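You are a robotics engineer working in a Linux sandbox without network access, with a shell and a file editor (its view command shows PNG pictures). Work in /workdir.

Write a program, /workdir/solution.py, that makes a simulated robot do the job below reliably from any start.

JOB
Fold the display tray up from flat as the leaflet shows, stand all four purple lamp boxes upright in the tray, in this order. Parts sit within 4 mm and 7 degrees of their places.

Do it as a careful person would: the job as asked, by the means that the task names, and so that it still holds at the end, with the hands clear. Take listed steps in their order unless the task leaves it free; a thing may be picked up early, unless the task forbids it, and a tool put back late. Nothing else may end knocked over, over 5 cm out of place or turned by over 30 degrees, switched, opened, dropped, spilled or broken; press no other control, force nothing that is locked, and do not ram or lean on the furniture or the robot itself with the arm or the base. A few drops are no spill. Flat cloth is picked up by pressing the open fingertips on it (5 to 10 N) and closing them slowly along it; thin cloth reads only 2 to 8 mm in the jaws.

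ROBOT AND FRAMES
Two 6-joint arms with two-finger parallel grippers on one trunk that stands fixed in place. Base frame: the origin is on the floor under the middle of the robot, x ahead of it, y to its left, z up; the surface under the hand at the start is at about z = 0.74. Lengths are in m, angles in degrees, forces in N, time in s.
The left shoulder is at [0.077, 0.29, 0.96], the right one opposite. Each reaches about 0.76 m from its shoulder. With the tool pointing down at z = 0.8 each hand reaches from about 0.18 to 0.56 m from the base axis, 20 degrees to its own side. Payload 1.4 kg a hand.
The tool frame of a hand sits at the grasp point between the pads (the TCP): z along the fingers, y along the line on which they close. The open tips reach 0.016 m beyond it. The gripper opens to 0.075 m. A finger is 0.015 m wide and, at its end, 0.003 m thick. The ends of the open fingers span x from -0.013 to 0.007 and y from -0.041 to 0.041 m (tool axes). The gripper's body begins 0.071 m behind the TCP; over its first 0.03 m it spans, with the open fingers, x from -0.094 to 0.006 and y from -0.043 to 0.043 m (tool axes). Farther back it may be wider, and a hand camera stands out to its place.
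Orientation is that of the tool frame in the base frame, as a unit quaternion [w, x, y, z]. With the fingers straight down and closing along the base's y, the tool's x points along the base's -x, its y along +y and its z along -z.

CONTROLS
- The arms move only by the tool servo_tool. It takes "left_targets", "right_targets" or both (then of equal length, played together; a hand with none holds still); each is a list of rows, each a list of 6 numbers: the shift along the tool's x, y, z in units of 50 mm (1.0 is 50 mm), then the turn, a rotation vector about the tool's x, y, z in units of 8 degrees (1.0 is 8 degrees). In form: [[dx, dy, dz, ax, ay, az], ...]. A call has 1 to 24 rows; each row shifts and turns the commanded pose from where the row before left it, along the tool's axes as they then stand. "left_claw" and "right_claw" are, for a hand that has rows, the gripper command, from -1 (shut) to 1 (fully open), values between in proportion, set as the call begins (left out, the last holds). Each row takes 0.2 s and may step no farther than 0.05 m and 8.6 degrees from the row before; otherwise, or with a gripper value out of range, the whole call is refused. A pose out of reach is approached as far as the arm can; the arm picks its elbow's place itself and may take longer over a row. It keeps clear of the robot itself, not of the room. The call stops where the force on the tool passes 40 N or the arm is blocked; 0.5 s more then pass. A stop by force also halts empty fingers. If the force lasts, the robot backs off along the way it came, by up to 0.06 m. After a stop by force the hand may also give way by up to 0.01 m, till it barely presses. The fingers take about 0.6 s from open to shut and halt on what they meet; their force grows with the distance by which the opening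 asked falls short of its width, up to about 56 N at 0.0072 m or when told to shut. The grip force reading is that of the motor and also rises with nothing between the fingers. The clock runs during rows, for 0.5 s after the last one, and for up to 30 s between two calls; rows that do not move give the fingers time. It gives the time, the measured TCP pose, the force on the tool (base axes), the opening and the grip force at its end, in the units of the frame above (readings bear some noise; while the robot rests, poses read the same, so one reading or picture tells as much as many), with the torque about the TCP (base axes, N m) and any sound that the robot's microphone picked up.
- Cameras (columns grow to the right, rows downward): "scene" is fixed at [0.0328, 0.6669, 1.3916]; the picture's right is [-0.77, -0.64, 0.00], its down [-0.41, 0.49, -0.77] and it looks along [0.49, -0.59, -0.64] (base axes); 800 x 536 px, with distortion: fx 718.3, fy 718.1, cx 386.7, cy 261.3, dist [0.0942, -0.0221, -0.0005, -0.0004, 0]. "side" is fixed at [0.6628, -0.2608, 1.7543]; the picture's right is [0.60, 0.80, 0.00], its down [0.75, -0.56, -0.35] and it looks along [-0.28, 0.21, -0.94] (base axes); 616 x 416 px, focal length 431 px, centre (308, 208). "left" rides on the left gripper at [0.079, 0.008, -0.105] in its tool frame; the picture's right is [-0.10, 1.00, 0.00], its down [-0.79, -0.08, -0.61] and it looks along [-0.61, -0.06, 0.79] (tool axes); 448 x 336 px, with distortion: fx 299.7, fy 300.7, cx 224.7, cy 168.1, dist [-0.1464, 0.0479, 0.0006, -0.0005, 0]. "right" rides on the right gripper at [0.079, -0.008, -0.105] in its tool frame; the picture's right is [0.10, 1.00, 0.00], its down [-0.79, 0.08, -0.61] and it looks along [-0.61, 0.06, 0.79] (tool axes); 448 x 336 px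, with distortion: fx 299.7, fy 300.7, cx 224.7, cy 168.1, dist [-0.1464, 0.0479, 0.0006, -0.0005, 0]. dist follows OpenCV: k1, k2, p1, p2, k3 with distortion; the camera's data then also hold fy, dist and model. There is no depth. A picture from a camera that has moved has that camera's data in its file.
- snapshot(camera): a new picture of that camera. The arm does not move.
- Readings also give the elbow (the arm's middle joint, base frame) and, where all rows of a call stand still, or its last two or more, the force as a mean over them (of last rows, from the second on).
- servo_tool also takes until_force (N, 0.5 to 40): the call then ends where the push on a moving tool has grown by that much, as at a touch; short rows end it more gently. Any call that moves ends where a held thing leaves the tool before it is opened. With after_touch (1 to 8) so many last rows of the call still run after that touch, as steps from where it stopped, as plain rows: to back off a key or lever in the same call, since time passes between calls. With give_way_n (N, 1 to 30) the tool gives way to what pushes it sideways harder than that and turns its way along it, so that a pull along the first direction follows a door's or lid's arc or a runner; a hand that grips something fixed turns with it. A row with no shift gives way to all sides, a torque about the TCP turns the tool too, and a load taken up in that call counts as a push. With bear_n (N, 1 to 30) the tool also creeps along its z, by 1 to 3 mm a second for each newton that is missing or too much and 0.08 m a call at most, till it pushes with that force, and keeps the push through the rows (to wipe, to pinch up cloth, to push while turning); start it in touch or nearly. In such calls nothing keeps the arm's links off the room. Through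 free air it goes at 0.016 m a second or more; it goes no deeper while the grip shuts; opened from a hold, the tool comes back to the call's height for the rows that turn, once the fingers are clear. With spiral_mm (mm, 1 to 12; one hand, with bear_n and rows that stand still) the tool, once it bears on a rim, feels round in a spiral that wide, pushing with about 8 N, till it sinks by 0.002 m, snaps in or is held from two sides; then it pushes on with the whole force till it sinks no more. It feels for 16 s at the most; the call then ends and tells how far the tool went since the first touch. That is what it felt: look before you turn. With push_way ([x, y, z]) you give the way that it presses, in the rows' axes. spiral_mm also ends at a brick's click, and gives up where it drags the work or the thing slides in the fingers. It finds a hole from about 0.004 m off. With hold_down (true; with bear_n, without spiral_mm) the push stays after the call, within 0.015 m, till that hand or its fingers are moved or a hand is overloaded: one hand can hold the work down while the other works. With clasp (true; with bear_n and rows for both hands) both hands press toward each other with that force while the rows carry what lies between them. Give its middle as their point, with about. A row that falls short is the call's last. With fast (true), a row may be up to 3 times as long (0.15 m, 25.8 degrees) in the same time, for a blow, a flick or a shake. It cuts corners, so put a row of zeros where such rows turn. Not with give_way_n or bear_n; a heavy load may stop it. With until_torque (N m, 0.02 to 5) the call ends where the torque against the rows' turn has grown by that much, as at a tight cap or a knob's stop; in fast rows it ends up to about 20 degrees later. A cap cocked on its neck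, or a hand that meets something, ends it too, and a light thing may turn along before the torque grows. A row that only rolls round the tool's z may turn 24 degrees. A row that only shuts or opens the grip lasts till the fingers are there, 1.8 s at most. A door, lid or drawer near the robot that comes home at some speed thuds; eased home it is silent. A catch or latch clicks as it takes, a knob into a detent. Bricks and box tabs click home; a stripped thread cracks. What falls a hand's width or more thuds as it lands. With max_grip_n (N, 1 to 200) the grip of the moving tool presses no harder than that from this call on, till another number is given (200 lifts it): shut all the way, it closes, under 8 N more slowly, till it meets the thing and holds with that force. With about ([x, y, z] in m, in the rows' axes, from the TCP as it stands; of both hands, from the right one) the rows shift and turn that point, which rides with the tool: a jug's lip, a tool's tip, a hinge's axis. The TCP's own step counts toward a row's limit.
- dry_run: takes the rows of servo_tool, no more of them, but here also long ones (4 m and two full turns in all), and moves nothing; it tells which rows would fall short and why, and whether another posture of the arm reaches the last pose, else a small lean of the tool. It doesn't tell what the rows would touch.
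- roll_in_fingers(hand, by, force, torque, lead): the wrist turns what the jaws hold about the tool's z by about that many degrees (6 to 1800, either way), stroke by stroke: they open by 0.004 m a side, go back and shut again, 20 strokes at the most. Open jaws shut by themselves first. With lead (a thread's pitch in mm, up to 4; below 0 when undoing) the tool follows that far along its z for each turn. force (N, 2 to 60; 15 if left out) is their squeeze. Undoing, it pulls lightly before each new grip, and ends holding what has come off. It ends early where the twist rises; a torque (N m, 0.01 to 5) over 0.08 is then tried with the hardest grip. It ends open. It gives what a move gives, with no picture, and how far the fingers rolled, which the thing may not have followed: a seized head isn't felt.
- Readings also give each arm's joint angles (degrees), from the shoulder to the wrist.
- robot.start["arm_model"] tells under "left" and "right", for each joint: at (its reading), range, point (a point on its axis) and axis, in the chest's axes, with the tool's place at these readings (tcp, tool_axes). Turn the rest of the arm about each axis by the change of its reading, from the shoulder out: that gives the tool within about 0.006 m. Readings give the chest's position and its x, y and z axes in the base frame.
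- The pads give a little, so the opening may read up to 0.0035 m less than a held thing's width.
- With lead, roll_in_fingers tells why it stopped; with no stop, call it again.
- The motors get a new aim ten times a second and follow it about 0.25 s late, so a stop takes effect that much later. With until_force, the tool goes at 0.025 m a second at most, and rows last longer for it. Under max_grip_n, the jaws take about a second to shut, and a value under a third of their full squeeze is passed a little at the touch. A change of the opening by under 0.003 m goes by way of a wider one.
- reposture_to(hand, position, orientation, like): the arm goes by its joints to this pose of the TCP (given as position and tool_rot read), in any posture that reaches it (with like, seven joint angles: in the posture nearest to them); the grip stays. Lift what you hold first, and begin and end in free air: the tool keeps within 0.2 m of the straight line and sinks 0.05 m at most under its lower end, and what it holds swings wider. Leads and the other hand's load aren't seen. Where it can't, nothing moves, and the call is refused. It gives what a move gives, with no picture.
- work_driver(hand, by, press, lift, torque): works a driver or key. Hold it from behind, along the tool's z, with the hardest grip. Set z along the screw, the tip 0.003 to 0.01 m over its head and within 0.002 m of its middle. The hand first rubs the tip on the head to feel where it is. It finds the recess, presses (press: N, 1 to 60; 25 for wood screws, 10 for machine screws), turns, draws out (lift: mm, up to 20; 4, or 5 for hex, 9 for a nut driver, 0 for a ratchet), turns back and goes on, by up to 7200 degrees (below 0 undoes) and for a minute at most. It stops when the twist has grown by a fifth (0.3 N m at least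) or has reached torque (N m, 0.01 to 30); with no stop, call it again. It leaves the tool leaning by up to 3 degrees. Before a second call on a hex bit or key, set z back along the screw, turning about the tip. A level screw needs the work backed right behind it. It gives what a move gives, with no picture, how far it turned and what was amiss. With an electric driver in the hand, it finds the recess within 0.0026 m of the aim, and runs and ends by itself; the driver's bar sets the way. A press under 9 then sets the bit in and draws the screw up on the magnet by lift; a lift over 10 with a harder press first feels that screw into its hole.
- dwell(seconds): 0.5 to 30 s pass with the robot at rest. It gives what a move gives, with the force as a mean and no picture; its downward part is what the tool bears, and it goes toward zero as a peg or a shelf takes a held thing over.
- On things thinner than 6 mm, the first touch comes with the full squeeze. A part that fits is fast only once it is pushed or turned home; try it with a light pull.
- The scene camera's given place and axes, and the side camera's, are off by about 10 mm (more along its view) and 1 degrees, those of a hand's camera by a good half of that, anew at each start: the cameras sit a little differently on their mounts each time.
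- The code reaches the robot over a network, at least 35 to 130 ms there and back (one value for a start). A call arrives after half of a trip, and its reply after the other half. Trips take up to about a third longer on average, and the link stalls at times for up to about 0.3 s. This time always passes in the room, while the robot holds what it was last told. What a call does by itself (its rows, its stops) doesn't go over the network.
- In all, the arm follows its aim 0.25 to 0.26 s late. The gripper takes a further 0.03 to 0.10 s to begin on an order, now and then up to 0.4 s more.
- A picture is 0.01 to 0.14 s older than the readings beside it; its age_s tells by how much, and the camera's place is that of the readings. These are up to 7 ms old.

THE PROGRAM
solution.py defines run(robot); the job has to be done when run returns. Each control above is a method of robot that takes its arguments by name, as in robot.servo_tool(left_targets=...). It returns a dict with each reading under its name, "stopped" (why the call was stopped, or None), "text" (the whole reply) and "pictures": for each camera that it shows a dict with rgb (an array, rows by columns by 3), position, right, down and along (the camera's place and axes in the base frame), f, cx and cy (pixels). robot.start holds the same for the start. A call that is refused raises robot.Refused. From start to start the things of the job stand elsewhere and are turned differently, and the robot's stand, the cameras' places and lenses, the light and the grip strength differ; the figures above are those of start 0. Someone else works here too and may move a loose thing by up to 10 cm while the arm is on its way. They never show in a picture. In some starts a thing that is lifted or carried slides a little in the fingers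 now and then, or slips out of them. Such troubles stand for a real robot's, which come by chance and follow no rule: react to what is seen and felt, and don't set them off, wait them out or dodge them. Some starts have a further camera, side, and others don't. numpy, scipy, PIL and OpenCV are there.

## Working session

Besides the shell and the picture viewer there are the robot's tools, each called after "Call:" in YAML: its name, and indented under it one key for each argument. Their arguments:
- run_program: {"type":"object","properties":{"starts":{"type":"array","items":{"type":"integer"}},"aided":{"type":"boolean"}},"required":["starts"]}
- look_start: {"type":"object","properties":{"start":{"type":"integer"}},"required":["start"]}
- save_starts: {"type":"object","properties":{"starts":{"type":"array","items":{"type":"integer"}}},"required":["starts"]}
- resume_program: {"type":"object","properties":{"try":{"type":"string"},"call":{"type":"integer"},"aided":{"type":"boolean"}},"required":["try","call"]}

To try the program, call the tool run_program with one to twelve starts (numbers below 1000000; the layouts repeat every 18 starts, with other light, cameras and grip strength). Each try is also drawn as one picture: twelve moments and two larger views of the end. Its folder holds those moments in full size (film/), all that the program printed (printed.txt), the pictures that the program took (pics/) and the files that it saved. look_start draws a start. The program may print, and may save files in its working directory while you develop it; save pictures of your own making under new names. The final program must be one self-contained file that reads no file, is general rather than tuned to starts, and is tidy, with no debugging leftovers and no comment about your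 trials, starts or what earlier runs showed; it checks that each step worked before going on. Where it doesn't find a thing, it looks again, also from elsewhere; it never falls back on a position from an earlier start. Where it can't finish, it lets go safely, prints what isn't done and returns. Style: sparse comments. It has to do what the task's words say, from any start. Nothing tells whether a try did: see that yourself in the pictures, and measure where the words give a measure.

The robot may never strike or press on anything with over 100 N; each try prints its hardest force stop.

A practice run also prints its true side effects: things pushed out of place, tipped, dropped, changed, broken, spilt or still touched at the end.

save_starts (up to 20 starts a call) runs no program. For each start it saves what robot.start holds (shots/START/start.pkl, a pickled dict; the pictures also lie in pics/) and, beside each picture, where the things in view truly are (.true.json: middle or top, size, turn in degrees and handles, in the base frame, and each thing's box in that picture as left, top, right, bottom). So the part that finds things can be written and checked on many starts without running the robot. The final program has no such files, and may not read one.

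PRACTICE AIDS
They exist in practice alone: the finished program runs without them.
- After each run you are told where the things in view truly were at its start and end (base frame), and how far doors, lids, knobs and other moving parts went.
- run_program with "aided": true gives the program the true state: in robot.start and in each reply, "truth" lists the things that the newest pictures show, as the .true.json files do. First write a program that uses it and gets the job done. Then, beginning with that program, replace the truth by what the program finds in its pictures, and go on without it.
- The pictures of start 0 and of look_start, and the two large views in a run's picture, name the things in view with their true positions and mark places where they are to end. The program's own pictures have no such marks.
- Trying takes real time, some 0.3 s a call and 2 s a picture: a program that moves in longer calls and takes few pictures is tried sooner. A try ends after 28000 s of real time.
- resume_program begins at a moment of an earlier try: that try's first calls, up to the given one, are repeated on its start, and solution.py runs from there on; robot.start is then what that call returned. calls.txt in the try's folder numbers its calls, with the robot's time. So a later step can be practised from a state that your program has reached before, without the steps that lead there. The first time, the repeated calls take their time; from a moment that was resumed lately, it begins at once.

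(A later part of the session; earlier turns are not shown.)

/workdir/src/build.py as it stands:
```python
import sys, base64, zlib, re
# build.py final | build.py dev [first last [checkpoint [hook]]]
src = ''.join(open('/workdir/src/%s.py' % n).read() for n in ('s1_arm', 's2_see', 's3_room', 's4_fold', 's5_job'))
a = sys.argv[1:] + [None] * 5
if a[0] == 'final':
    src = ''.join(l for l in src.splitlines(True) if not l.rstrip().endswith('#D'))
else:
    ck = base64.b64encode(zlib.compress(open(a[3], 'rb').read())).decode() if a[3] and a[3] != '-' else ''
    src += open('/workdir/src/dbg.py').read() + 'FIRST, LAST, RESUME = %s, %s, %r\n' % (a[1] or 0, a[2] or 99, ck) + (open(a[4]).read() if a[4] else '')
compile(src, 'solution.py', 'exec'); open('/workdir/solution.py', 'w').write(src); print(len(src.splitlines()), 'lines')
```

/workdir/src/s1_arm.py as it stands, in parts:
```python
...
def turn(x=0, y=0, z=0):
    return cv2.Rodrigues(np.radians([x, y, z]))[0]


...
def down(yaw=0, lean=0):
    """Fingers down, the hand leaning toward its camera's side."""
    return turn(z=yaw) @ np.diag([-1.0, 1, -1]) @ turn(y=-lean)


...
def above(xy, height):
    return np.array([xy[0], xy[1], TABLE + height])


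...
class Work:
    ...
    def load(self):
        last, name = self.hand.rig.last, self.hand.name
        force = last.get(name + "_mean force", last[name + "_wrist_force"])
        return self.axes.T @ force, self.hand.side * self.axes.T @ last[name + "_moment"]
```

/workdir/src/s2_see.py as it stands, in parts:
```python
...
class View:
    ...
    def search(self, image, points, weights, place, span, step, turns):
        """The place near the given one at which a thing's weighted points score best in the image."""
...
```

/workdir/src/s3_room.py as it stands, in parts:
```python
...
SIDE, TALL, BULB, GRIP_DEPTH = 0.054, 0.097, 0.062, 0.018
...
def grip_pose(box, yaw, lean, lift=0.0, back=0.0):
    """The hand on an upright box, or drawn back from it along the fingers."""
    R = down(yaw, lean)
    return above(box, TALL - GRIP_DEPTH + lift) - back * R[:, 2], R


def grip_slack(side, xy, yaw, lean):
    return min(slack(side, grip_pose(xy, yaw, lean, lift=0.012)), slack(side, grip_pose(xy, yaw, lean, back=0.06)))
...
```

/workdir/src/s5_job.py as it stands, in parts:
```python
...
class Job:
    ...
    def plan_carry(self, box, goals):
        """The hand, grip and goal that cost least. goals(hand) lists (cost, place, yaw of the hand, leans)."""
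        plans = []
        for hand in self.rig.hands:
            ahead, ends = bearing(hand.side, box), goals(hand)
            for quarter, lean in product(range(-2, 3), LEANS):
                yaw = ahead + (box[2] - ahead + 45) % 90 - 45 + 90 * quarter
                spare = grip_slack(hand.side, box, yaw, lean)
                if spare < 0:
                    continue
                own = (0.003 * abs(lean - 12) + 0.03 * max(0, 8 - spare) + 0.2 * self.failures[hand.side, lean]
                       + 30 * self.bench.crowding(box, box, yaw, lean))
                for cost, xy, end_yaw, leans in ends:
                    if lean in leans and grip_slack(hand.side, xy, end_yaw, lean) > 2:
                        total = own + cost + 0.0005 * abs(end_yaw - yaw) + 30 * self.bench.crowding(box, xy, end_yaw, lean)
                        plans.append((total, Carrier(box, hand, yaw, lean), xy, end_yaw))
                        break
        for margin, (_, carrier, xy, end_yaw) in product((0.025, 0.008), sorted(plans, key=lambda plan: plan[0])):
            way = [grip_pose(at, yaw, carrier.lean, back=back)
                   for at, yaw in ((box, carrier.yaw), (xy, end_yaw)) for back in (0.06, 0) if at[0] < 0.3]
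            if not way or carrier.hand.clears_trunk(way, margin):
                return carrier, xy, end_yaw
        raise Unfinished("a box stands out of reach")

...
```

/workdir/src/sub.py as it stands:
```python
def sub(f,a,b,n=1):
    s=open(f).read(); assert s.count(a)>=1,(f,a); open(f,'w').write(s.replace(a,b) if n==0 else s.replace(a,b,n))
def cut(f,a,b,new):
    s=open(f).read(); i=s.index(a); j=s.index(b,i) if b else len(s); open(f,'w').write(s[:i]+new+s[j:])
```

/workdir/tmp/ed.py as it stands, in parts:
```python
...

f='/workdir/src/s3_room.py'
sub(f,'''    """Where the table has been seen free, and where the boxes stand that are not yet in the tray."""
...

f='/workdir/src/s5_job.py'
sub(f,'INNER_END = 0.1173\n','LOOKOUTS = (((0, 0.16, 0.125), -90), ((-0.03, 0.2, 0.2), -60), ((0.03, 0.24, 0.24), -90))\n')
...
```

Call:
resume_program:
  try: "056_start27"
  call: 54

```text
start 27: the program ran to its end; ended at 159 s after 564 calls; force stops 0; side effects: none; picture: runs/057_start27/film.png
truly, at the start (base frame, m): display tray middle [0.382, -0.144, 0.741], turned 111.0 degrees; purple lamp box middle [0.216, 0.127, 0.788], turned -43.0 degrees; purple lamp box middle [0.29, 0.246, 0.788], turned 160.0 degrees; purple lamp box middle [0.235, -0.186, 0.788], turned -140.0 degrees; purple lamp box middle [0.638, -0.346, 0.788], turned -47.0 degrees; display tray right inner wall middle [0.306, 0.053, 0.741], turned to -0.0 degrees (shut 90.0, open 0.0); display tray back wall middle [0.313, -0.171, 0.741], turned to -0.0 degrees (shut 90.0, open 0.0); display tray right wall top middle [0.316, 0.026, 0.741], turned to -0.0 degrees (shut 90.0, open 0.0); display tray left back ear middle [0.366, -0.303, 0.741], turned to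 0.0 degrees (shut 90.0, open 0.0); display tray right outer wall middle [0.327, -0.002, 0.741], turned to 0.0 degrees (shut 90.0, open 0.0); display tray right front ear middle [0.398, 0.014, 0.741], turned to 0.0 degrees (shut 90.0, open 0.0); display tray left outer wall middle [0.436, -0.287, 0.741], turned to 0.0 degrees (shut 90.0, open 0.0); display tray right back ear middle [0.264, -0.037, 0.741], turned to 0.0 degrees (shut 90.0, open 0.0); display tray front wall middle [0.45, -0.118, 0.741], turned to -0.0 degrees (shut 90.0, open 0.0); display tray left wall top middle [0.447, -0.315, 0.741], turned to -0.0 degrees (shut 90.0, open 0.0); display tray left front ear middle [0.499, -0.252, 0.741], turned to 0.0 degrees (shut 90.0, open 0.0)
truly, at the end (base frame, m): display tray middle [0.382, -0.144, 0.741], turned 111.0 degrees; purple lamp box middle [0.216, 0.127, 0.788], turned -43.0 degrees; purple lamp box middle [0.564, 0.344, 0.788], turned -175.0 degrees; purple lamp box middle [0.254, -0.508, 0.788], turned -138.0 degrees; purple lamp box middle [0.638, -0.346, 0.788], turned -47.0 degrees; display tray left back ear middle [0.366, -0.303, 0.741], turned to 0.0 degrees (shut 90.0, open 0.0); display tray left wall top middle [0.447, -0.315, 0.741], turned to -0.0 degrees (shut 90.0, open 0.0); display tray left outer wall middle [0.436, -0.287, 0.741], turned to 0.0 degrees (shut 90.0, open 0.0); display tray left inner wall middle [0.457, -0.342, 0.741], turned to -0.0 degrees (shut 90.0, open 0.0); display tray back wall middle [0.313, -0.171, 0.741], turned to -0.0 degrees (shut 90.0, open 0.0); display tray left front ear middle [0.499, -0.252, 0.741], turned to 0.0 degrees (shut 90.0, open 0.0); display tray front wall middle [0.45, -0.118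, 0.741], turned to -0.0 degrees (shut 90.0, open 0.0); display tray right inner wall middle [0.306, 0.053, 0.741], turned to -0.0 degrees (shut 90.0, open 0.0); display tray right back ear middle [0.264, -0.037, 0.741], turned to 0.0 degrees (shut 90.0, open 0.0); display tray right wall top middle [0.316, 0.026, 0.741], turned to -0.0 degrees (shut 90.0, open 0.0); display tray right outer wall middle [0.327, -0.002, 0.741], turned to 0.0 degrees (shut 90.0, open 0.0)
truly, parts that move: display tray right inner wall turns from 90 (shut) to 0 (open) degrees: -0 at the start, -0 to -0 on the way, -0 at the end; display tray back wall turns from 90 (shut) to 0 (open) degrees: -0 at the start, -0 to -0 on the way, -0 at the end; display tray right wall top turns from 90 (shut) to 0 (open) degrees: -0 at the start, -0 to -0 on the way, -0 at the end; display tray left back ear turns from 90 (shut) to 0 (open) degrees: 0 at the start, 0 to 0 on the way, 0 at the end; display tray right outer wall turns from 90 (shut) to 0 (open) degrees: 0 at the start, 0 to 0 on the way, 0 at the end; display tray right front ear turns from 90 (shut) to 0 (open) degrees: 0 at the start, 0 to 0 on the way, 0 at the end; display tray left outer wall turns from 90 (shut) to 0 (open) degrees: 0 at the start, 0 to 0 on the way, 0 at the end; display tray right back ear turns from 90 (shut) to 0 (open) degrees: 0 at the start, 0 to 0 on the way, 0 at the end
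```

```bash
cd /workdir/src; python3 - <<'E'
import pickle,re
out=pickle.load(open('/workdir/runs/057_start27/dry.pkl','rb'))
L=(-45,-35,-25,-12,0,12,25,35,45,55)
T={}
for y,yaw,lean,ok,text in out:
    m=re.search(r'fall short: row ([\d, ]+)',text)
    bad=[int(x) for x in m.group(1).replace(',',' ').split()] if m else []
    good=[x for i,x in enumerate(ok) if i+2 not in bad and all(j+2 not in bad for j in range(i))]
    T[y,yaw,lean]=('%d%s'%(good[-1]*1000,'' if good[-1]!=ok[-1] else 'j') if good else 'x')
for y in (0.22,0.12,0.03,-0.08):
    print('y',y,' '.join('%5d'%l for l in L))
    for yaw in range(-180,91,15):
        if any((y,yaw,l) in T for l in L): print('%6d'%yaw,' '.join('%5s'%T.get((y,yaw,l),'.') for l in L))
E
```

```text
y 0.22   -45   -35   -25   -12     0    12    25    35    45    55
  -165     x     x     .     .     .     .     .     .     .     .
  -150     x     x     x     x     .     .     .     .     .     .
  -135     x     x     x     x   250   235     .     .     .     .
  -120     x     x     x   270   250   235   220     .     .     .
  -105   270   270   270   250   235   235   220   220   220     .
   -90   235   235   235   235   220   220   220   235   235   235
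   -75   220   220   220   220   220   220   235   235   235   250
   -60   210   210   210   210   220   220   235   235   250  270j
   -45   210   210   200   200   210   220   220   270     x     .
   -30   200   200   200   200   210   220   235     x     .     .
   -15   190   190   190   190   210   220     x     x     .     .
     0   180   180   180   180   170   180     x     x     x     .
    15   190   190   190   190   190   190   220     x     x     x
    30   200   200   200   190   200   210   220     x     x     x
    45   210   210   200   200   210   220   220   270     x     x
    60   210   210   210   210   220   220   235   250   270     .
    75   220   220   220   220   220   220   235  270j     .     .
    90   235   235   235   235   220   220     .     .     .     .
y 0.12   -45   -35   -25   -12     0    12    25    35    45    55
  -180     x     .     .     .     .     .     .     .     .     .
  -165     x     x     x     x     .     .     .     .     .     .
  -150     x     x     x     x   250   220     .     .     .     .
  -135     x     x     x     x   250   235   220   210     .     .
  -120     x     x     x   270   250   235   220   220   210   210
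  -105   270   270   270   250   235   235   220   220   220   220
   -90   235   235   235   235   220   220   220   235   235   235
   -75     x   220   220   220   220   220   235   235   235   250
   -60     .   210   210   210   220   220   235   235   250  270j
   -45     .   210   200   200   210   220   220   270     x     .
   -30     .   200   200   200   200   210   220     x     x     .
   -15     .   190   190   190   190   200   210     x     x     x
     0     x   180   180   180   170   180   190     x     x     x
    15   190   190   190   190   190   190   210     x     x     x
    30   200   200   200   190   200   210   220     x     x     x
    45   210   210   200   200   210   220   220   270     x     .
    60   210   210   210   210   220   220  235j     .     .     .
    75   220   220   220   220   220  270j     .     .     .     .
    90   235   235   235     .     .     .     .     .     .     .
y 0.03   -45   -35   -25   -12     0    12    25    35    45    55
  -180     x     x     x     .     .     .     .     .     .     .
  -165     x     x     x     x   235   220     .     .     .     .
  -150     x     x     x     x   250   235   210   210     .     .
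  -135     x     x     x     x   250   235   220   210   210   210
  -120     x     x     x   270   250   235   220   220   210   210
  -105     .   270   270   250   235   235   220   220   220   220
   -90     .     .   235   235   220   220   220   235   235   235
   -75     .     .   220   220   220   220   235   235   235   250
   -60     .     .     x   210   220   220   235   235   250   250
   -45     .     .     x   200   210   220   220   270     x     x
   -30     .     .   200   200   200   210   220     x     x     x
   -15     .     .   190   190   190   200   210     x     x     x
     0     .   180   180   180   170   180   190     x     x     x
    15   190   190   190   190   190   190   210     x     x     x
    30   200   200   200   190   200   210   220     x     x     x
    45   210   210   200   200   210   220   220   270     .     .
    60   210   210   210   210   220  250j     .     .     .     .
    75   220  220j  235j  270j     .     .     .     .     .     .
y -0.08   -45   -35   -25   -12     0    12    25    35    45    55
  -180     x     x     x   270   220     .     .     .     .     .
  -165     x     x     x     x   235   220   210   200     .     .
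  -150     x     x     x     x   250   220   210   210   200   200
  -135     .     x     x     x   250   235   220   210   210   210
  -120     .     .     .   270   250   235   220   220   210   210
  -105     .     .     .   250   235   235   220   220   220   220
   -90     .     .     .     x   220   220   220   235   235   235
   -75     .     .     .     .   220   220   235   235   235   250
   -60     .     .     .     .   220   220   235   235   250   250
   -45     .     .     .     .   210   220   220   270     x     x
   -30     .     .     .     x   200   210   220     x     x     x
   -15     .     .     .   190   190   190   210     x     x     x
     0     .     .     x   180   170   180   190     x     x     x
    15     .   190   190   190   190   190   200     x     x     x
    30   200   200   200   190   200   210   220     x     x     x
    45   210   210   200   200   210   220  250j     .     .     .
    60  210j  210j  220j  250j  270j     .     .     .     .     .
```

```bash
cd /workdir/src; python3 - <<'E'
from sub import *
sub('s3_room.py','''    """The hand on an upright box, or drawn back from it along the fingers."""
    R = down(yaw, lean)
    return above(box, TALL - GRIP_DEPTH + lift) - back * R[:, 2], R
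''','''    """The hand on an upright box, or drawn back from it along the fingers.

    Fingers that point back serve for boxes close to the trunk, and so take them by the far edge."""
    R, beyond = down(yaw, lean), turn(z=yaw) @ [0.016 * (lean < 0), 0, 0]
    return above(box, TALL - GRIP_DEPTH + lift) + beyond - back * R[:, 2], R
''')
sub('s5_job.py','product((0.025, 0.008), sorted','product((0.025, 0.008, 0), sorted')
E
for r in 056_start26:169 056_start38:92 056_start38:176; do grep -B5 -A6 "^${r#*:}/.*STOP" /workdir/runs/${r%:*}/log.txt | cut -c1-150; echo; done
```

```text
164/290 choices []
164/290 fit l sur 0 hits 134 sh 0.90 fw=87 bw=16 [0.398 0.001 -0.1] | bw=13 fw=86 lfe=-7 rfe=-7 T[0.391, 0.02, 3, 0]
166/294 land l [73.3 86.9  3.6] F [-3  1 -8] w 74.4 | bw=13 fw=86 lfe=-7 rfe=-7 T[0.391, 0.02, 3, 0]
167/295 close l [75.4 85.6 21.8] F [ -1   0 -13] w 18.6 | bw=37 fw=86 lfe=-7 rfe=-7 T[0.386, 0.018, 3, 0]
168/298 held l [44.7 85.5 42.3] F [ 10  -1 -22] w 9.1 lean 34.0 | bw=93 fw=86 lfe=-7 rfe=-7 T[0.387, 0.018, 3, 0]
169/299   STOP stopped in row 3 (left hand): the force on the tool passed its limit at 40 N (the readings are from after the stop); the commanded pose
174/304 choices []
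174/304 fit l sur 5 hits 99 sh 0.96 fw=87 bw=58 [0.403 -0.007 6.0] | bw=58 fw=86 lfe=-7 rfe=-7 T[0.397, 0.014, 10, 0]
176/308 close l [50.7 87.3 31.3] F [-2  2 -3] w 2.2 | bw=90 fw=86 lfe=-7 rfe=-7 T[0.402, 0.012, 10, 0]
178/330 held l [27.3 86.6 21.3] F [ -4   0 -10] w 2.2 lean 45.4 | bw=136 fw=86 lbe=-2 lfe=-7 rbe=-2 rfe=-7 T[0.399, 0.012, 9, 0]
183/337 choices []
183/337 fit l sur 0 hits 118 sh 0.91 fw=87 bw=80 [0.404 -0.008 6.0] | bw=81 fw=86 lfe=-7 rfe=-7 T[0.398, 0.011, 10, 0]

83/137 rock l [-67.4  93.   12.5] F [  0   3 -25] w 57.3 21 [7, 13, 19] | bw=22 T[0.463, 0.003, 21, 0]
84/138 rock l [-67.   92.9  17.5] F [  1  -1 -22] w 49.3 21 [26, 32] | bw=33 T[0.463, 0.003, 21, 0]
85/141 rocked l [-66.9  93.   17.4] F [  5  -1 -25] w 49.0 | bw=33 T[0.463, 0.003, 21, 0]
90/148 choices []
90/148 fit l sur 1 hits 149 sh 0.94 fw=16 [0.457 0.005 19.8] | bw=13 T[0.464, 0.003, 20, 0]
92/151   STOP stopped in row 3 (left hand): the force on the tool passed its limit at 40 N (the readings are from after the stop); the commanded pose 
92/151 land l [-73.2  90.    5.7] F [ 1 -1  0] w 71.9 | bw=13 T[0.464, 0.003, 20, 0]
93/153 close l [-69.7  85.1  26.5] F [  4  -4 -12] w 13.6 | bw=41 T[0.475, 0.003, 22, 0]
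94/155 held l [-20.7  85.2  42.6] F [-2 -3 -9] w 2.2 lean 28.8 | bw=117 T[0.475, 0.003, 22, 0]
100/162 choices []
100/162 fit l sur 2 hits 129 sh 0.98 fw=59 [0.467 0.003 20.7] | bw=58 T[0.476, 0.004, 22, 0]
102/164 fit l sur 1 hits 127 sh 0.96 fw=59 [0.468 0.004 20.8] | bw=58 T[0.476, 0.004, 22, 0]

169/289 land l [65.  93.3  1.5] F [ -5   2 -22] w 74.4 lean -2.7 | bw=86 fw=7 lbe=-6 rbe=-6 T[0.393, -0.003, 0, 0]
172/297 sq l [64.5 94.1  1.7] F [  0   0 -23] w 70.4 cmd -2.2 lean -2.7 | bw=86 fw=7 lbe=-6 rbe=-6 T[0.394, -0.003, 0, 0]
173/298 rock l [64.5 93.   3.4] F [  0   0 -27] w 70.1 10 [3] | bw=86 fw=11 lbe=-6 rbe=-6 T[0.394, -0.003, 0, 0]
174/300 rock l [62.7 93.3  5. ] F [ -1   0 -26] w 69.4 15 [3, 7] | bw=86 fw=16 lbe=-6 rbe=-6 T[0.394, -0.003, 0, 0]
175/301 rock l [62.7 94.4  9.9] F [ -2   0 -21] w 58.0 21 [7, 13, 19] | bw=86 fw=29 lbe=-6 rbe=-6 T[0.392, -0.003, 0, 0]
176/302   STOP stopped in row 2 (left hand): the force on the tool passed its limit at 40 N (the readings are from after the stop); the commanded pose
176/302 rock l [68.  93.9 16.5] F [ 4 -2 -2] w 42.2 21 [26, 32] | bw=85 fw=11 lbe=-6 rbe=-6 T[0.388, -0.004, 1, 0]
181/308 choices []
181/308 fit l sur 1 hits 139 sh 0.91 fw=86 bw=17 [0.380 -0.001 0.6] | bw=85 fw=11 lbe=-6 rbe=-6 T[0.387, -0.004, 1, 0]
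183/311 land l [74.6 86.4  5.5] F [-3  2 -9] w 71.9 | bw=85 fw=11 lbe=-6 rbe=-6 T[0.387, -0.004, 1, 0]
184/317 close l [77.6 84.2 22.4] F [ -1   1 -13] w 17.0 | bw=85 fw=34 lbe=-6 rbe=-6 T[0.381, -0.006, 1, 0]
185/320 held l [54.  85.1 41.8] F [  5   0 -15] w 12.4 lean 36.1 | bw=85 fw=79 lbe=-6 rbe=-6 T[0.381, -0.006, 1, 0]
```

```bash
cd /workdir/src; python3 build.py dev
```

```text
1583 lines
```

Call:
run_program:
  starts: [27,21,22,23,25,28,29,30,31,32,34,35]
  aided: true

```text
start 27: the program ran to its end; ended at 951 s after 589 calls; force stops 0; side effects: none; picture: runs/058_start27/film.png
truly, at the start (base frame, m): display tray middle [0.382, -0.144, 0.741], turned 111.0 degrees; purple lamp box middle [0.216, 0.127, 0.788], turned -43.0 degrees; purple lamp box middle [0.29, 0.246, 0.788], turned 160.0 degrees; purple lamp box middle [0.235, -0.186, 0.788], turned -140.0 degrees; purple lamp box middle [0.638, -0.346, 0.788], turned -47.0 degrees; display tray right inner wall middle [0.306, 0.053, 0.741], turned to -0.0 degrees (shut 90.0, open 0.0); display tray back wall middle [0.313, -0.171, 0.741], turned to -0.0 degrees (shut 90.0, open 0.0); display tray right wall top middle [0.316, 0.026, 0.741], turned to -0.0 degrees (shut 90.0, open 0.0); display tray left back ear middle [0.366, -0.303, 0.741], turned to 0.0 degrees (shut 90.0, open 0.0); display tray right outer wall middle [0.327, -0.002, 0.741], turned to 0.0 degrees (shut 90.0, open 0.0); display tray right front ear middle [0.398, 0.014, 0.741], turned to 0.0 degrees (shut 90.0, open 0.0); display tray left outer wall middle [0.436, -0.287, 0.741], turned to 0.0 degrees (shut 90.0, open 0.0); display tray right back ear middle [0.264, -0.037, 0.741], turned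 to 0.0 degrees (shut 90.0, open 0.0); display tray front wall middle [0.45, -0.118, 0.741], turned to -0.0 degrees (shut 90.0, open 0.0); display tray left wall top middle [0.447, -0.315, 0.741], turned to -0.0 degrees (shut 90.0, open 0.0); display tray left front ear middle [0.499, -0.252, 0.741], turned to 0.0 degrees (shut 90.0, open 0.0)
truly, at the end (base frame, m): display tray middle [0.386, -0.007, 0.741], turned 91.0 degrees; purple lamp box middle [0.383, 0.027, 0.791], turned -89.0 degrees; purple lamp box middle [0.383, 0.082, 0.791], turned 91.0 degrees; purple lamp box middle [0.384, -0.037, 0.791], turned -88.0 degrees; purple lamp box middle [0.388, -0.095, 0.791], turned 1.0 degrees; display tray left wall top middle [0.388, -0.13, 0.795], turned to 89.9 degrees (shut 90.0, open 0.0); display tray right wall top middle [0.384, 0.115, 0.794], turned to 90.5 degrees (shut 90.0, open 0.0); display tray left back ear middle [0.362, -0.13, 0.766], turned to 89.4 degrees (shut 90.0, open 0.0); display tray right back ear middle [0.358, 0.115, 0.766], turned to 89.4 degrees (shut 90.0, open 0.0); display tray left outer wall middle [0.388, -0.133, 0.768], turned to 89.5 degrees (shut 90.0, open 0.0); display tray right outer wall middle [0.384, 0.119, 0.768], turned to 89.5 degrees (shut 90.0, open 0.0); display tray left inner wall middle [0.388, -0.126, 0.769], turned to 89.3 degrees (shut 90.0, open 0.0); display tray right inner wall middle [0.384, 0.111, 0.769], turned to 88.7 degrees (shut 90.0, open 0.0); display tray right front ear middle [0.41, 0.116, 0.766], turned to 89.4 degrees (shut 90.0, open 0.0); display tray left front ear middle [0.414, -0.13, 0.766], turned to 89.4 degrees (shut 90.0, open 0.0); display tray back wall middle [0.34, -0.008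, 0.768], turned to 91.4 degrees (shut 90.0, open 0.0)
truly, parts that move: display tray right inner wall turns from 90 (shut) to 0 (open) degrees: -0 at the start, -0.1 to 112.7 on the way, 88.7 at the end; display tray back wall turns from 90 (shut) to 0 (open) degrees: -0 at the start, -0 to 142.7 on the way, 91.4 at the end; display tray right wall top turns from 90 (shut) to 0 (open) degrees: -0 at the start, -0.1 to 93.9 on the way, 90.5 at the end; display tray left back ear turns from 90 (shut) to 0 (open) degrees: 0 at the start, -12.9 to 136.2 on the way, 89.4 at the end; display tray right outer wall turns from 90 (shut) to 0 (open) degrees: 0 at the start, 0 to 90.5 on the way, 89.5 at the end; display tray right front ear turns from 90 (shut) to 0 (open) degrees: 0 at the start, -1.6 to 142.2 on the way, 89.4 at the end; display tray left outer wall turns from 90 (shut) to 0 (open) degrees: 0 at the start, -0.2 to 90.5 on the way, 89.5 at the end; display tray right back ear turns from 90 (shut) to 0 (open) degrees: 0 at the start, -12.9 to 135.8 on the way, 89.4 at the end

start 21: the program ran to its end; ended at 886 s after 509 calls; force stops 0; side effects: none; picture: runs/058_start21/film.png
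truly, at the start (base frame, m): display tray middle [0.527, 0.013, 0.741], turned -91.0 degrees; purple lamp box middle [0.359, -0.014, 0.788], turned 91.0 degrees; purple lamp box middle [0.393, 0.18, 0.788], turned -11.0 degrees; purple lamp box middle [0.411, -0.383, 0.788], turned -106.0 degrees; purple lamp box middle [0.388, -0.235, 0.788], turned -24.0 degrees; display tray right front ear middle [0.452, -0.127, 0.741], turned to 0.0 degrees (shut 90.0, open 0.0); display tray right inner wall middle [0.522, -0.198, 0.741], turned to -0.0 degrees (shut 90.0, open 0.0); display tray right wall top middle [0.523, -0.169, 0.741], turned to -0.0 degrees (shut 90.0, open 0.0); display tray right outer wall middle [0.523, -0.139, 0.741], turned to 0.0 degrees (shut 90.0, open 0.0); display tray left inner wall middle [0.532, 0.225, 0.741], turned to -0.0 degrees (shut 90.0, open 0.0); display tray left wall top middle [0.531, 0.196, 0.741], turned to -0.0 degrees (shut 90.0, open 0.0); display tray left front ear middle [0.459, 0.157, 0.741], turned to 0.0 degrees (shut 90.0, open 0.0); display tray front wall middle [0.454, 0.015, 0.741], turned to -0.0 degrees (shut 90.0, open 0.0); display tray right back ear middle [0.595, -0.131, 0.741], turned to 0.0 degrees (shut 90.0, open 0.0); display tray left outer wall middle [0.53, 0.166, 0.741], turned to 0.0 degrees (shut 90.0, open 0.0); display tray left back ear middle [0.602, 0.154, 0.741], turned to 0.0 degrees (shut 90.0, open 0.0)
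truly, at the end (base frame, m): display tray middle [0.406, -0.015, 0.741], turned -89.0 degrees; purple lamp box middle [0.409, 0.008, 0.791], turned -179.0 degrees; purple lamp box middle [0.403, 0.07, 0.791], turned -90.0 degrees; purple lamp box middle [0.406, -0.05, 0.791], turned -89.0 degrees; purple lamp box middle [0.408, -0.104, 0.791], turned 91.0 degrees; display tray right wall top middle [0.407, -0.137, 0.795], turned to 90.3 degrees (shut 90.0, open 0.0); display tray right front ear middle [0.381, -0.138, 0.766], turned to 89.4 degrees (shut 90.0, open 0.0); display tray right outer wall middle [0.407, -0.141, 0.768], turned to 89.5 degrees (shut 90.0, open 0.0); display tray left wall top middle [0.404, 0.108, 0.795], turned to 89.9 degrees (shut 90.0, open 0.0); display tray right inner wall middle [0.407, -0.134, 0.769], turned to 89.0 degrees (shut 90.0, open 0.0); display tray left front ear middle [0.378, 0.108, 0.766], turned to 89.4 degrees (shut 90.0, open 0.0); display tray right back ear middle [0.433, -0.137, 0.766], turned to 89.4 degrees (shut 90.0, open 0.0); display tray left outer wall middle [0.404, 0.111, 0.768], turned to 89.5 degrees (shut 90.0, open 0.0); display tray left inner wall middle [0.404, 0.104, 0.769], turned to 89.3 degrees (shut 90.0, open 0.0); display tray left back ear middle [0.43, 0.108, 0.766], turned to 89.4 degrees (shut 90.0, open 0.0); display tray front wall middle [0.36, -0.015, 0.768], turned to 91.4 degrees (shut 90.0, open 0.0)
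truly, parts that move: display tray right front ear turns from 90 (shut) to 0 (open) degrees: 0 at the start, -13.2 to 137.2 on the way, 89.4 at the end; display tray right inner wall turns from 90 (shut) to 0 (open) degrees: -0 at the start, -0 to 102.7 on the way, 89 at the end; display tray right wall top turns from 90 (shut) to 0 (open) degrees: -0 at the start, -0.1 to 94.5 on the way, 90.3 at the end; display tray right outer wall turns from 90 (shut) to 0 (open) degrees: 0 at the start, 0 to 90.5 on the way, 89.5 at the end; display tray left inner wall turns from 90 (shut) to 0 (open) degrees: -0 at the start, -0.1 to 111.1 on the way, 89.3 at the end; display tray left wall top turns from 90 (shut) to 0 (open) degrees: -0 at the start, -0 to 95.9 on the way, 89.9 at the end; display tray left front ear turns from 90 (shut) to 0 (open) degrees: 0 at the start, -13.2 to 152.3 on the way, 89.4 at the end; display tray front wall turns from 90 (shut) to 0 (open) degrees: -0 at the start, -0 to 142.8 on the way, 91.4 at the end

start 22: the program ran to its end; ended at 854 s after 480 calls; force stops 1, the hardest at 40 N; side effects: none; picture: runs/058_start22/film.png
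truly, at the start (base frame, m): display tray middle [0.45, -0.003, 0.741], turned -73.0 degrees; purple lamp box middle [0.437, 0.366, 0.788], turned -159.0 degrees; purple lamp box middle [0.635, 0.286, 0.788], turned -118.0 degrees; purple lamp box middle [0.603, -0.319, 0.788], turned 151.0 degrees; purple lamp box middle [0.347, -0.261, 0.788], turned -51.0 degrees; display tray left front ear middle [0.34, 0.112, 0.741], turned to 0.0 degrees (shut 90.0, open 0.0); display tray left inner wall middle [0.388, 0.199, 0.741], turned to -0.0 degrees (shut 90.0, open 0.0); display tray left wall top middle [0.397, 0.172, 0.741], turned to -0.0 degrees (shut 90.0, open 0.0); display tray left outer wall middle [0.406, 0.143, 0.741], turned to 0.0 degrees (shut 90.0, open 0.0); display tray front wall middle [0.38, -0.024, 0.741], turned to -0.0 degrees (shut 90.0, open 0.0); display tray left back ear middle [0.477, 0.154, 0.741], turned to 0.0 degrees (shut 90.0, open 0.0); display tray right front ear middle [0.424, -0.16, 0.741], turned to 0.0 degrees (shut 90.0, open 0.0); display tray right outer wall middle [0.495, -0.149, 0.741], turned to 0.0 degrees (shut 90.0, open 0.0); display tray right wall top middle [0.504, -0.177, 0.741], turned to -0.0 degrees (shut 90.0, open 0.0); display tray back wall middle [0.52, 0.019, 0.741], turned to -0.0 degrees (shut 90.0, open 0.0); display tray right inner wall middle [0.512, -0.205, 0.741], turned to -0.0 degrees (shut 90.0, open 0.0)
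truly, at the end (base frame, m): display tray middle [0.389, -0.005, 0.741], turned -88.0 degrees; purple lamp box middle [0.386, 0.029, 0.791], turned 92.0 degrees; purple lamp box middle [0.386, 0.084, 0.791], turned -178.0 degrees; purple lamp box middle [0.393, -0.094, 0.791], turned -88.0 degrees; purple lamp box middle [0.39, -0.035, 0.791], turned 3.0 degrees; display tray right wall top middle [0.393, -0.128, 0.795], turned to 90.3 degrees (shut 90.0, open 0.0); display tray left wall top middle [0.385, 0.117, 0.795], turned to 90.1 degrees (shut 90.0, open 0.0); display tray right front ear middle [0.367, -0.129, 0.766], turned to 89.4 degrees (shut 90.0, open 0.0); display tray right outer wall middle [0.393, -0.131, 0.768], turned to 89.5 degrees (shut 90.0, open 0.0); display tray left front ear middle [0.359, 0.116, 0.766], turned to 89.4 degrees (shut 90.0, open 0.0); display tray right inner wall middle [0.393, -0.124, 0.769], turned to 88.9 degrees (shut 90.0, open 0.0); display tray left outer wall middle [0.384, 0.121, 0.768], turned to 89.5 degrees (shut 90.0, open 0.0); display tray left inner wall middle [0.385, 0.114, 0.769], turned to 89.2 degrees (shut 90.0, open 0.0); display tray right back ear middle [0.419, -0.127, 0.766], turned to 89.4 degrees (shut 90.0, open 0.0); display tray left back ear middle [0.41, 0.118, 0.766], turned to 89.4 degrees (shut 90.0, open 0.0); display tray front wall middle [0.343, -0.007, 0.768], turned to 91.4 degrees (shut 90.0, open 0.0)
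truly, parts that move: display tray left front ear turns from 90 (shut) to 0 (open) degrees: 0 at the start, -16.7 to 141.4 on the way, 89.4 at the end; display tray left inner wall turns from 90 (shut) to 0 (open) degrees: -0 at the start, -0 to 111.9 on the way, 89.2 at the end; display tray left wall top turns from 90 (shut) to 0 (open) degrees: -0 at the start, -0.2 to 99 on the way, 90.1 at the end; display tray left outer wall turns from 90 (shut) to 0 (open) degrees: 0 at the start, 0 to 90.5 on the way, 89.5 at the end; display tray front wall turns from 90 (shut) to 0 (open) degrees: -0 at the start, -0 to 144 on the way, 91.4 at the end; display tray left back ear turns from 90 (shut) to 0 (open) degrees: 0 at the start, -0.4 to 132.5 on the way, 89.4 at the end; display tray right front ear turns from 90 (shut) to 0 (open) degrees: 0 at the start, -16.7 to 148.3 on the way, 89.4 at the end; display tray right outer wall turns from 90 (shut) to 0 (open) degrees: 0 at the start, 0 to 90.5 on the way, 89.5 at the end

start 23: the program ran to its end; ended at 885 s after 514 calls; force stops 0; side effects: none; picture: runs/058_start23/film.png
truly, at the start (base frame, m): display tray middle [0.367, -0.108, 0.741], turned 131.0 degrees; purple lamp box middle [0.497, 0.083, 0.788], turned 124.0 degrees; purple lamp box middle [0.269, 0.167, 0.788], turned 19.0 degrees; purple lamp box middle [0.284, -0.345, 0.788], turned -9.0 degrees; purple lamp box middle [0.475, -0.39, 0.788], turned -63.0 degrees; display tray right wall top middle [0.249, 0.031, 0.741], turned to -0.0 degrees (shut 90.0, open 0.0); display tray right outer wall middle [0.268, 0.008, 0.741], turned to 0.0 degrees (shut 90.0, open 0.0); display tray right inner wall middle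 [0.23, 0.053, 0.741], turned to -0.0 degrees (shut 90.0, open 0.0); display tray right front ear middle [0.329, 0.047, 0.741], turned to 0.0 degrees (shut 90.0, open 0.0); display tray left back ear middle [0.406, -0.262, 0.741], turned to 0.0 degrees (shut 90.0, open 0.0); display tray right back ear middle [0.22, -0.046, 0.741], turned to 0.0 degrees (shut 90.0, open 0.0); display tray left outer wall middle [0.466, -0.224, 0.741], turned to 0.0 degrees (shut 90.0, open 0.0); display tray left wall top middle [0.486, -0.246, 0.741], turned to -0.0 degrees (shut 90.0, open 0.0); display tray back wall middle [0.312, -0.155, 0.741], turned to -0.0 degrees (shut 90.0, open 0.0); display tray left inner wall middle [0.505, -0.268, 0.741], turned to -0.0 degrees (shut 90.0, open 0.0); display tray front wall middle [0.423, -0.06, 0.741], turned to -0.0 degrees (shut 90.0, open 0.0)
truly, at the end (base frame, m): display tray middle [0.337, -0.001, 0.741], turned 92.0 degrees; purple lamp box middle [0.331, 0.089, 0.791], turned 92.0 degrees; purple lamp box middle [0.333, 0.034, 0.791], turned 1.0 degrees; purple lamp box middle [0.338, -0.031, 0.791], turned 2.0 degrees; purple lamp box middle [0.337, -0.09, 0.791], turned 2.0 degrees; display tray left wall top middle [0.341, -0.123, 0.795], turned to 90.3 degrees (shut 90.0, open 0.0); display tray left back ear middle [0.315, -0.124, 0.766], turned to 89.4 degrees (shut 90.0, open 0.0); display tray right wall top middle [0.333, 0.122, 0.794], turned to 91.2 degrees (shut 90.0, open 0.0); display tray left outer wall middle [0.341, -0.127, 0.768], turned to 89.5 degrees (shut 90.0, open 0.0); display tray left inner wall middle [0.341, -0.12, 0.769], turned to 88.9 degrees (shut 90.0, open 0.0); display tray left front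 ear middle [0.367, -0.122, 0.766], turned to 89.4 degrees (shut 90.0, open 0.0); display tray right outer wall middle [0.333, 0.125, 0.768], turned to 89.5 degrees (shut 90.0, open 0.0); display tray right back ear middle [0.307, 0.121, 0.766], turned to 89.4 degrees (shut 90.0, open 0.0); display tray right inner wall middle [0.333, 0.118, 0.769], turned to 88.0 degrees (shut 90.0, open 0.0); display tray right front ear middle [0.359, 0.123, 0.766], turned to 89.4 degrees (shut 90.0, open 0.0); display tray back wall middle [0.291, -0.002, 0.768], turned to 91.4 degrees (shut 90.0, open 0.0)
truly, parts that move: display tray right wall top turns from 90 (shut) to 0 (open) degrees: -0 at the start, -0.2 to 98 on the way, 91.2 at the end; display tray right outer wall turns from 90 (shut) to 0 (open) degrees: 0 at the start, 0 to 90.5 on the way, 89.5 at the end; display tray right inner wall turns from 90 (shut) to 0 (open) degrees: -0 at the start, -0 to 111.4 on the way, 88 at the end; display tray right front ear turns from 90 (shut) to 0 (open) degrees: 0 at the start, -1.1 to 144.9 on the way, 89.4 at the end; display tray left back ear turns from 90 (shut) to 0 (open) degrees: 0 at the start, -13.7 to 144 on the way, 89.4 at the end; display tray right back ear turns from 90 (shut) to 0 (open) degrees: 0 at the start, -13.7 to 146.6 on the way, 89.4 at the end; display tray left outer wall turns from 90 (shut) to 0 (open) degrees: 0 at the start, 0 to 90.5 on the way, 89.5 at the end; display tray left wall top turns from 90 (shut) to 0 (open) degrees: -0 at the start, -0 to 98.4 on the way, 90.3 at the end

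start 25: the program ran to its end; ended at 909 s after 506 calls; force stops 0; side effects: none; picture: runs/058_start25/film.png
truly, at the start (base frame, m): display tray middle [0.512, -0.013, 0.741], turned -90.0 degrees; purple lamp box middle [0.375, 0.126, 0.788], turned -124.0 degrees; purple lamp box middle [0.58, 0.284, 0.788], turned 42.0 degrees; purple lamp box middle [0.618, -0.292, 0.788], turned 79.0 degrees; purple lamp box middle [0.596, -0.474, 0.788], turned -127.0 degrees; display tray left inner wall middle [0.512, 0.198, 0.741], turned to -0.0 degrees (shut 90.0, open 0.0); display tray left front ear middle [0.44, 0.13, 0.741], turned to 0.0 degrees (shut 90.0, open 0.0); display tray left wall top middle [0.512, 0.169, 0.741], turned to -0.0 degrees (shut 90.0, open 0.0)
truly, at the end (base frame, m): display tray middle [0.412, -0.014, 0.741], turned -89.0 degrees; purple lamp box middle [0.411, 0.016, 0.791], turned -180.0 degrees; purple lamp box middle [0.41, 0.074, 0.791], turned 0.0 degrees; purple lamp box middle [0.414, -0.103, 0.791], turned -179.0 degrees; purple lamp box middle [0.413, -0.048, 0.791], turned 1.0 degrees; display tray right wall top middle [0.415, -0.137, 0.795], turned to 90.5 degrees (shut 90.0, open 0.0); display tray right front ear middle [0.389, -0.137, 0.766], turned to 90.0 degrees (shut 90.0, open 0.0); display tray left wall top middle [0.41, 0.109, 0.794], turned to 92.4 degrees (shut 90.0, open 0.0); display tray right outer wall middle [0.415, -0.14, 0.768], turned to 89.5 degrees (shut 90.0, open 0.0); display tray left front ear middle [0.384, 0.108, 0.766], turned to 89.4 degrees (shut 90.0, open 0.0); display tray right inner wall middle [0.415, -0.133, 0.769], turned to 88.8 degrees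 (shut 90.0, open 0.0); display tray left outer wall middle [0.41, 0.112, 0.768], turned to 89.5 degrees (shut 90.0, open 0.0); display tray left inner wall middle [0.41, 0.105, 0.769], turned to 86.8 degrees (shut 90.0, open 0.0); display tray right back ear middle [0.441, -0.136, 0.766], turned to 89.4 degrees (shut 90.0, open 0.0); display tray left back ear middle [0.436, 0.109, 0.766], turned to 89.4 degrees (shut 90.0, open 0.0); display tray front wall middle [0.366, -0.015, 0.768], turned to 91.4 degrees (shut 90.0, open 0.0)
truly, parts that move: display tray left inner wall turns from 90 (shut) to 0 (open) degrees: -0 at the start, -0 to 108.8 on the way, 86.8 at the end; display tray left front ear turns from 90 (shut) to 0 (open) degrees: 0 at the start, -12.6 to 147.1 on the way, 89.4 at the end; display tray left wall top turns from 90 (shut) to 0 (open) degrees: -0 at the start, -0.1 to 97.8 on the way, 92.4 at the end; display tray right front ear turns from 90 (shut) to 0 (open) degrees: 0 at the start, -12.6 to 160.4 on the way, 90 at the end; display tray front wall turns from 90 (shut) to 0 (open) degrees: -0 at the start, -0 to 142.5 on the way, 91.4 at the end; display tray right wall top turns from 90 (shut) to 0 (open) degrees: -0 at the start, -0 to 97.4 on the way, 90.5 at the end; display tray right outer wall turns from 90 (shut) to 0 (open) degrees: 0 at the start, 0 to 90.6 on the way, 89.5 at the end; display tray left outer wall turns from 90 (shut) to 0 (open) degrees: 0 at the start, 0 to 90.5 on the way, 89.5 at the end

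start 28: the program ran to its end; ended at 800 s after 459 calls; force stops 0; side effects: none; picture: runs/058_start28/film.png
truly, at the start (base frame, m): display tray middle [0.446, -0.045, 0.741], turned -79.0 degrees; purple lamp box middle [0.259, 0.069, 0.788], turned 120.0 degrees; purple lamp box middle [0.492, 0.241, 0.788], turned 106.0 degrees; purple lamp box middle [0.327, -0.347, 0.788], turned 111.0 degrees; purple lamp box middle [0.366, -0.457, 0.788], turned 82.0 degrees; display tray right front ear middle [0.404, -0.199, 0.741], turned to 0.0 degrees (shut 90.0, open 0.0); display tray right inner wall middle [0.488, -0.253, 0.741], turned to -0.0 degrees (shut 90.0, open 0.0); display tray right wall top middle [0.482, -0.224, 0.741], turned to -0.0 degrees (shut 90.0, open 0.0); display tray right outer wall middle [0.476, -0.195, 0.741], turned to 0.0 degrees (shut 90.0, open 0.0); display tray right back ear middle [0.544, -0.171, 0.741], turned to 0.0 degrees (shut 90.0, open 0.0); display tray front wall middle [0.374, -0.06, 0.741], turned to -0.0 degrees (shut 90.0, open 0.0); display tray back wall middle [0.518, -0.031, 0.741], turned to -0.0 degrees (shut 90.0, open 0.0); display tray left inner wall middle [0.404, 0.162, 0.741], turned to -0.0 degrees (shut 90.0, open 0.0); display tray left wall top middle [0.41, 0.133, 0.741], turned to -0.0 degrees (shut 90.0, open 0.0); display tray left outer wall middle [0.416, 0.104, 0.741], turned to 0.0 degrees (shut 90.0, open 0.0); display tray left front ear middle [0.348, 0.08, 0.741], turned to 0.0 degrees (shut 90.0, open 0.0)
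truly, at the end (base frame, m): display tray middle [0.364, -0.004, 0.741], turned -85.0 degrees; purple lamp box middle [0.359, 0.026, 0.791], turned 95.0 degrees; purple lamp box middle [0.355, 0.085, 0.791], turned 6.0 degrees; purple lamp box middle [0.366, -0.039, 0.791], turned -175.0 degrees; purple lamp box middle [0.372, -0.093, 0.791], turned 95.0 degrees; display tray right wall top middle [0.375, -0.126, 0.795], turned to 89.9 degrees (shut 90.0, open 0.0); display tray right front ear middle [0.349, -0.128, 0.766], turned to 89.4 degrees (shut 90.0, open 0.0); display tray left wall top middle [0.353, 0.119, 0.794], turned to 90.7 degrees (shut 90.0, open 0.0); display tray right outer wall middle [0.375, -0.129, 0.768], turned to 89.5 degrees (shut 90.0, open 0.0); display tray right inner wall middle [0.374, -0.122, 0.769], turned to 89.3 degrees (shut 90.0, open 0.0); display tray left outer wall middle [0.353, 0.122, 0.768], turned to 89.5 degrees (shut 90.0, open 0.0); display tray left front ear middle [0.327, 0.116, 0.766], turned to 89.4 degrees (shut 90.0, open 0.0); display tray right back ear middle [0.401, -0.124, 0.766], turned to 89.4 degrees (shut 90.0, open 0.0); display tray left inner wall middle [0.353, 0.115, 0.769], turned to 88.5 degrees (shut 90.0, open 0.0); display tray left back ear middle [0.379, 0.121, 0.766], turned to 89.4 degrees (shut 90.0, open 0.0); display tray front wall middle [0.318, -0.008, 0.768], turned to 91.4 degrees (shut 90.0, open 0.0)
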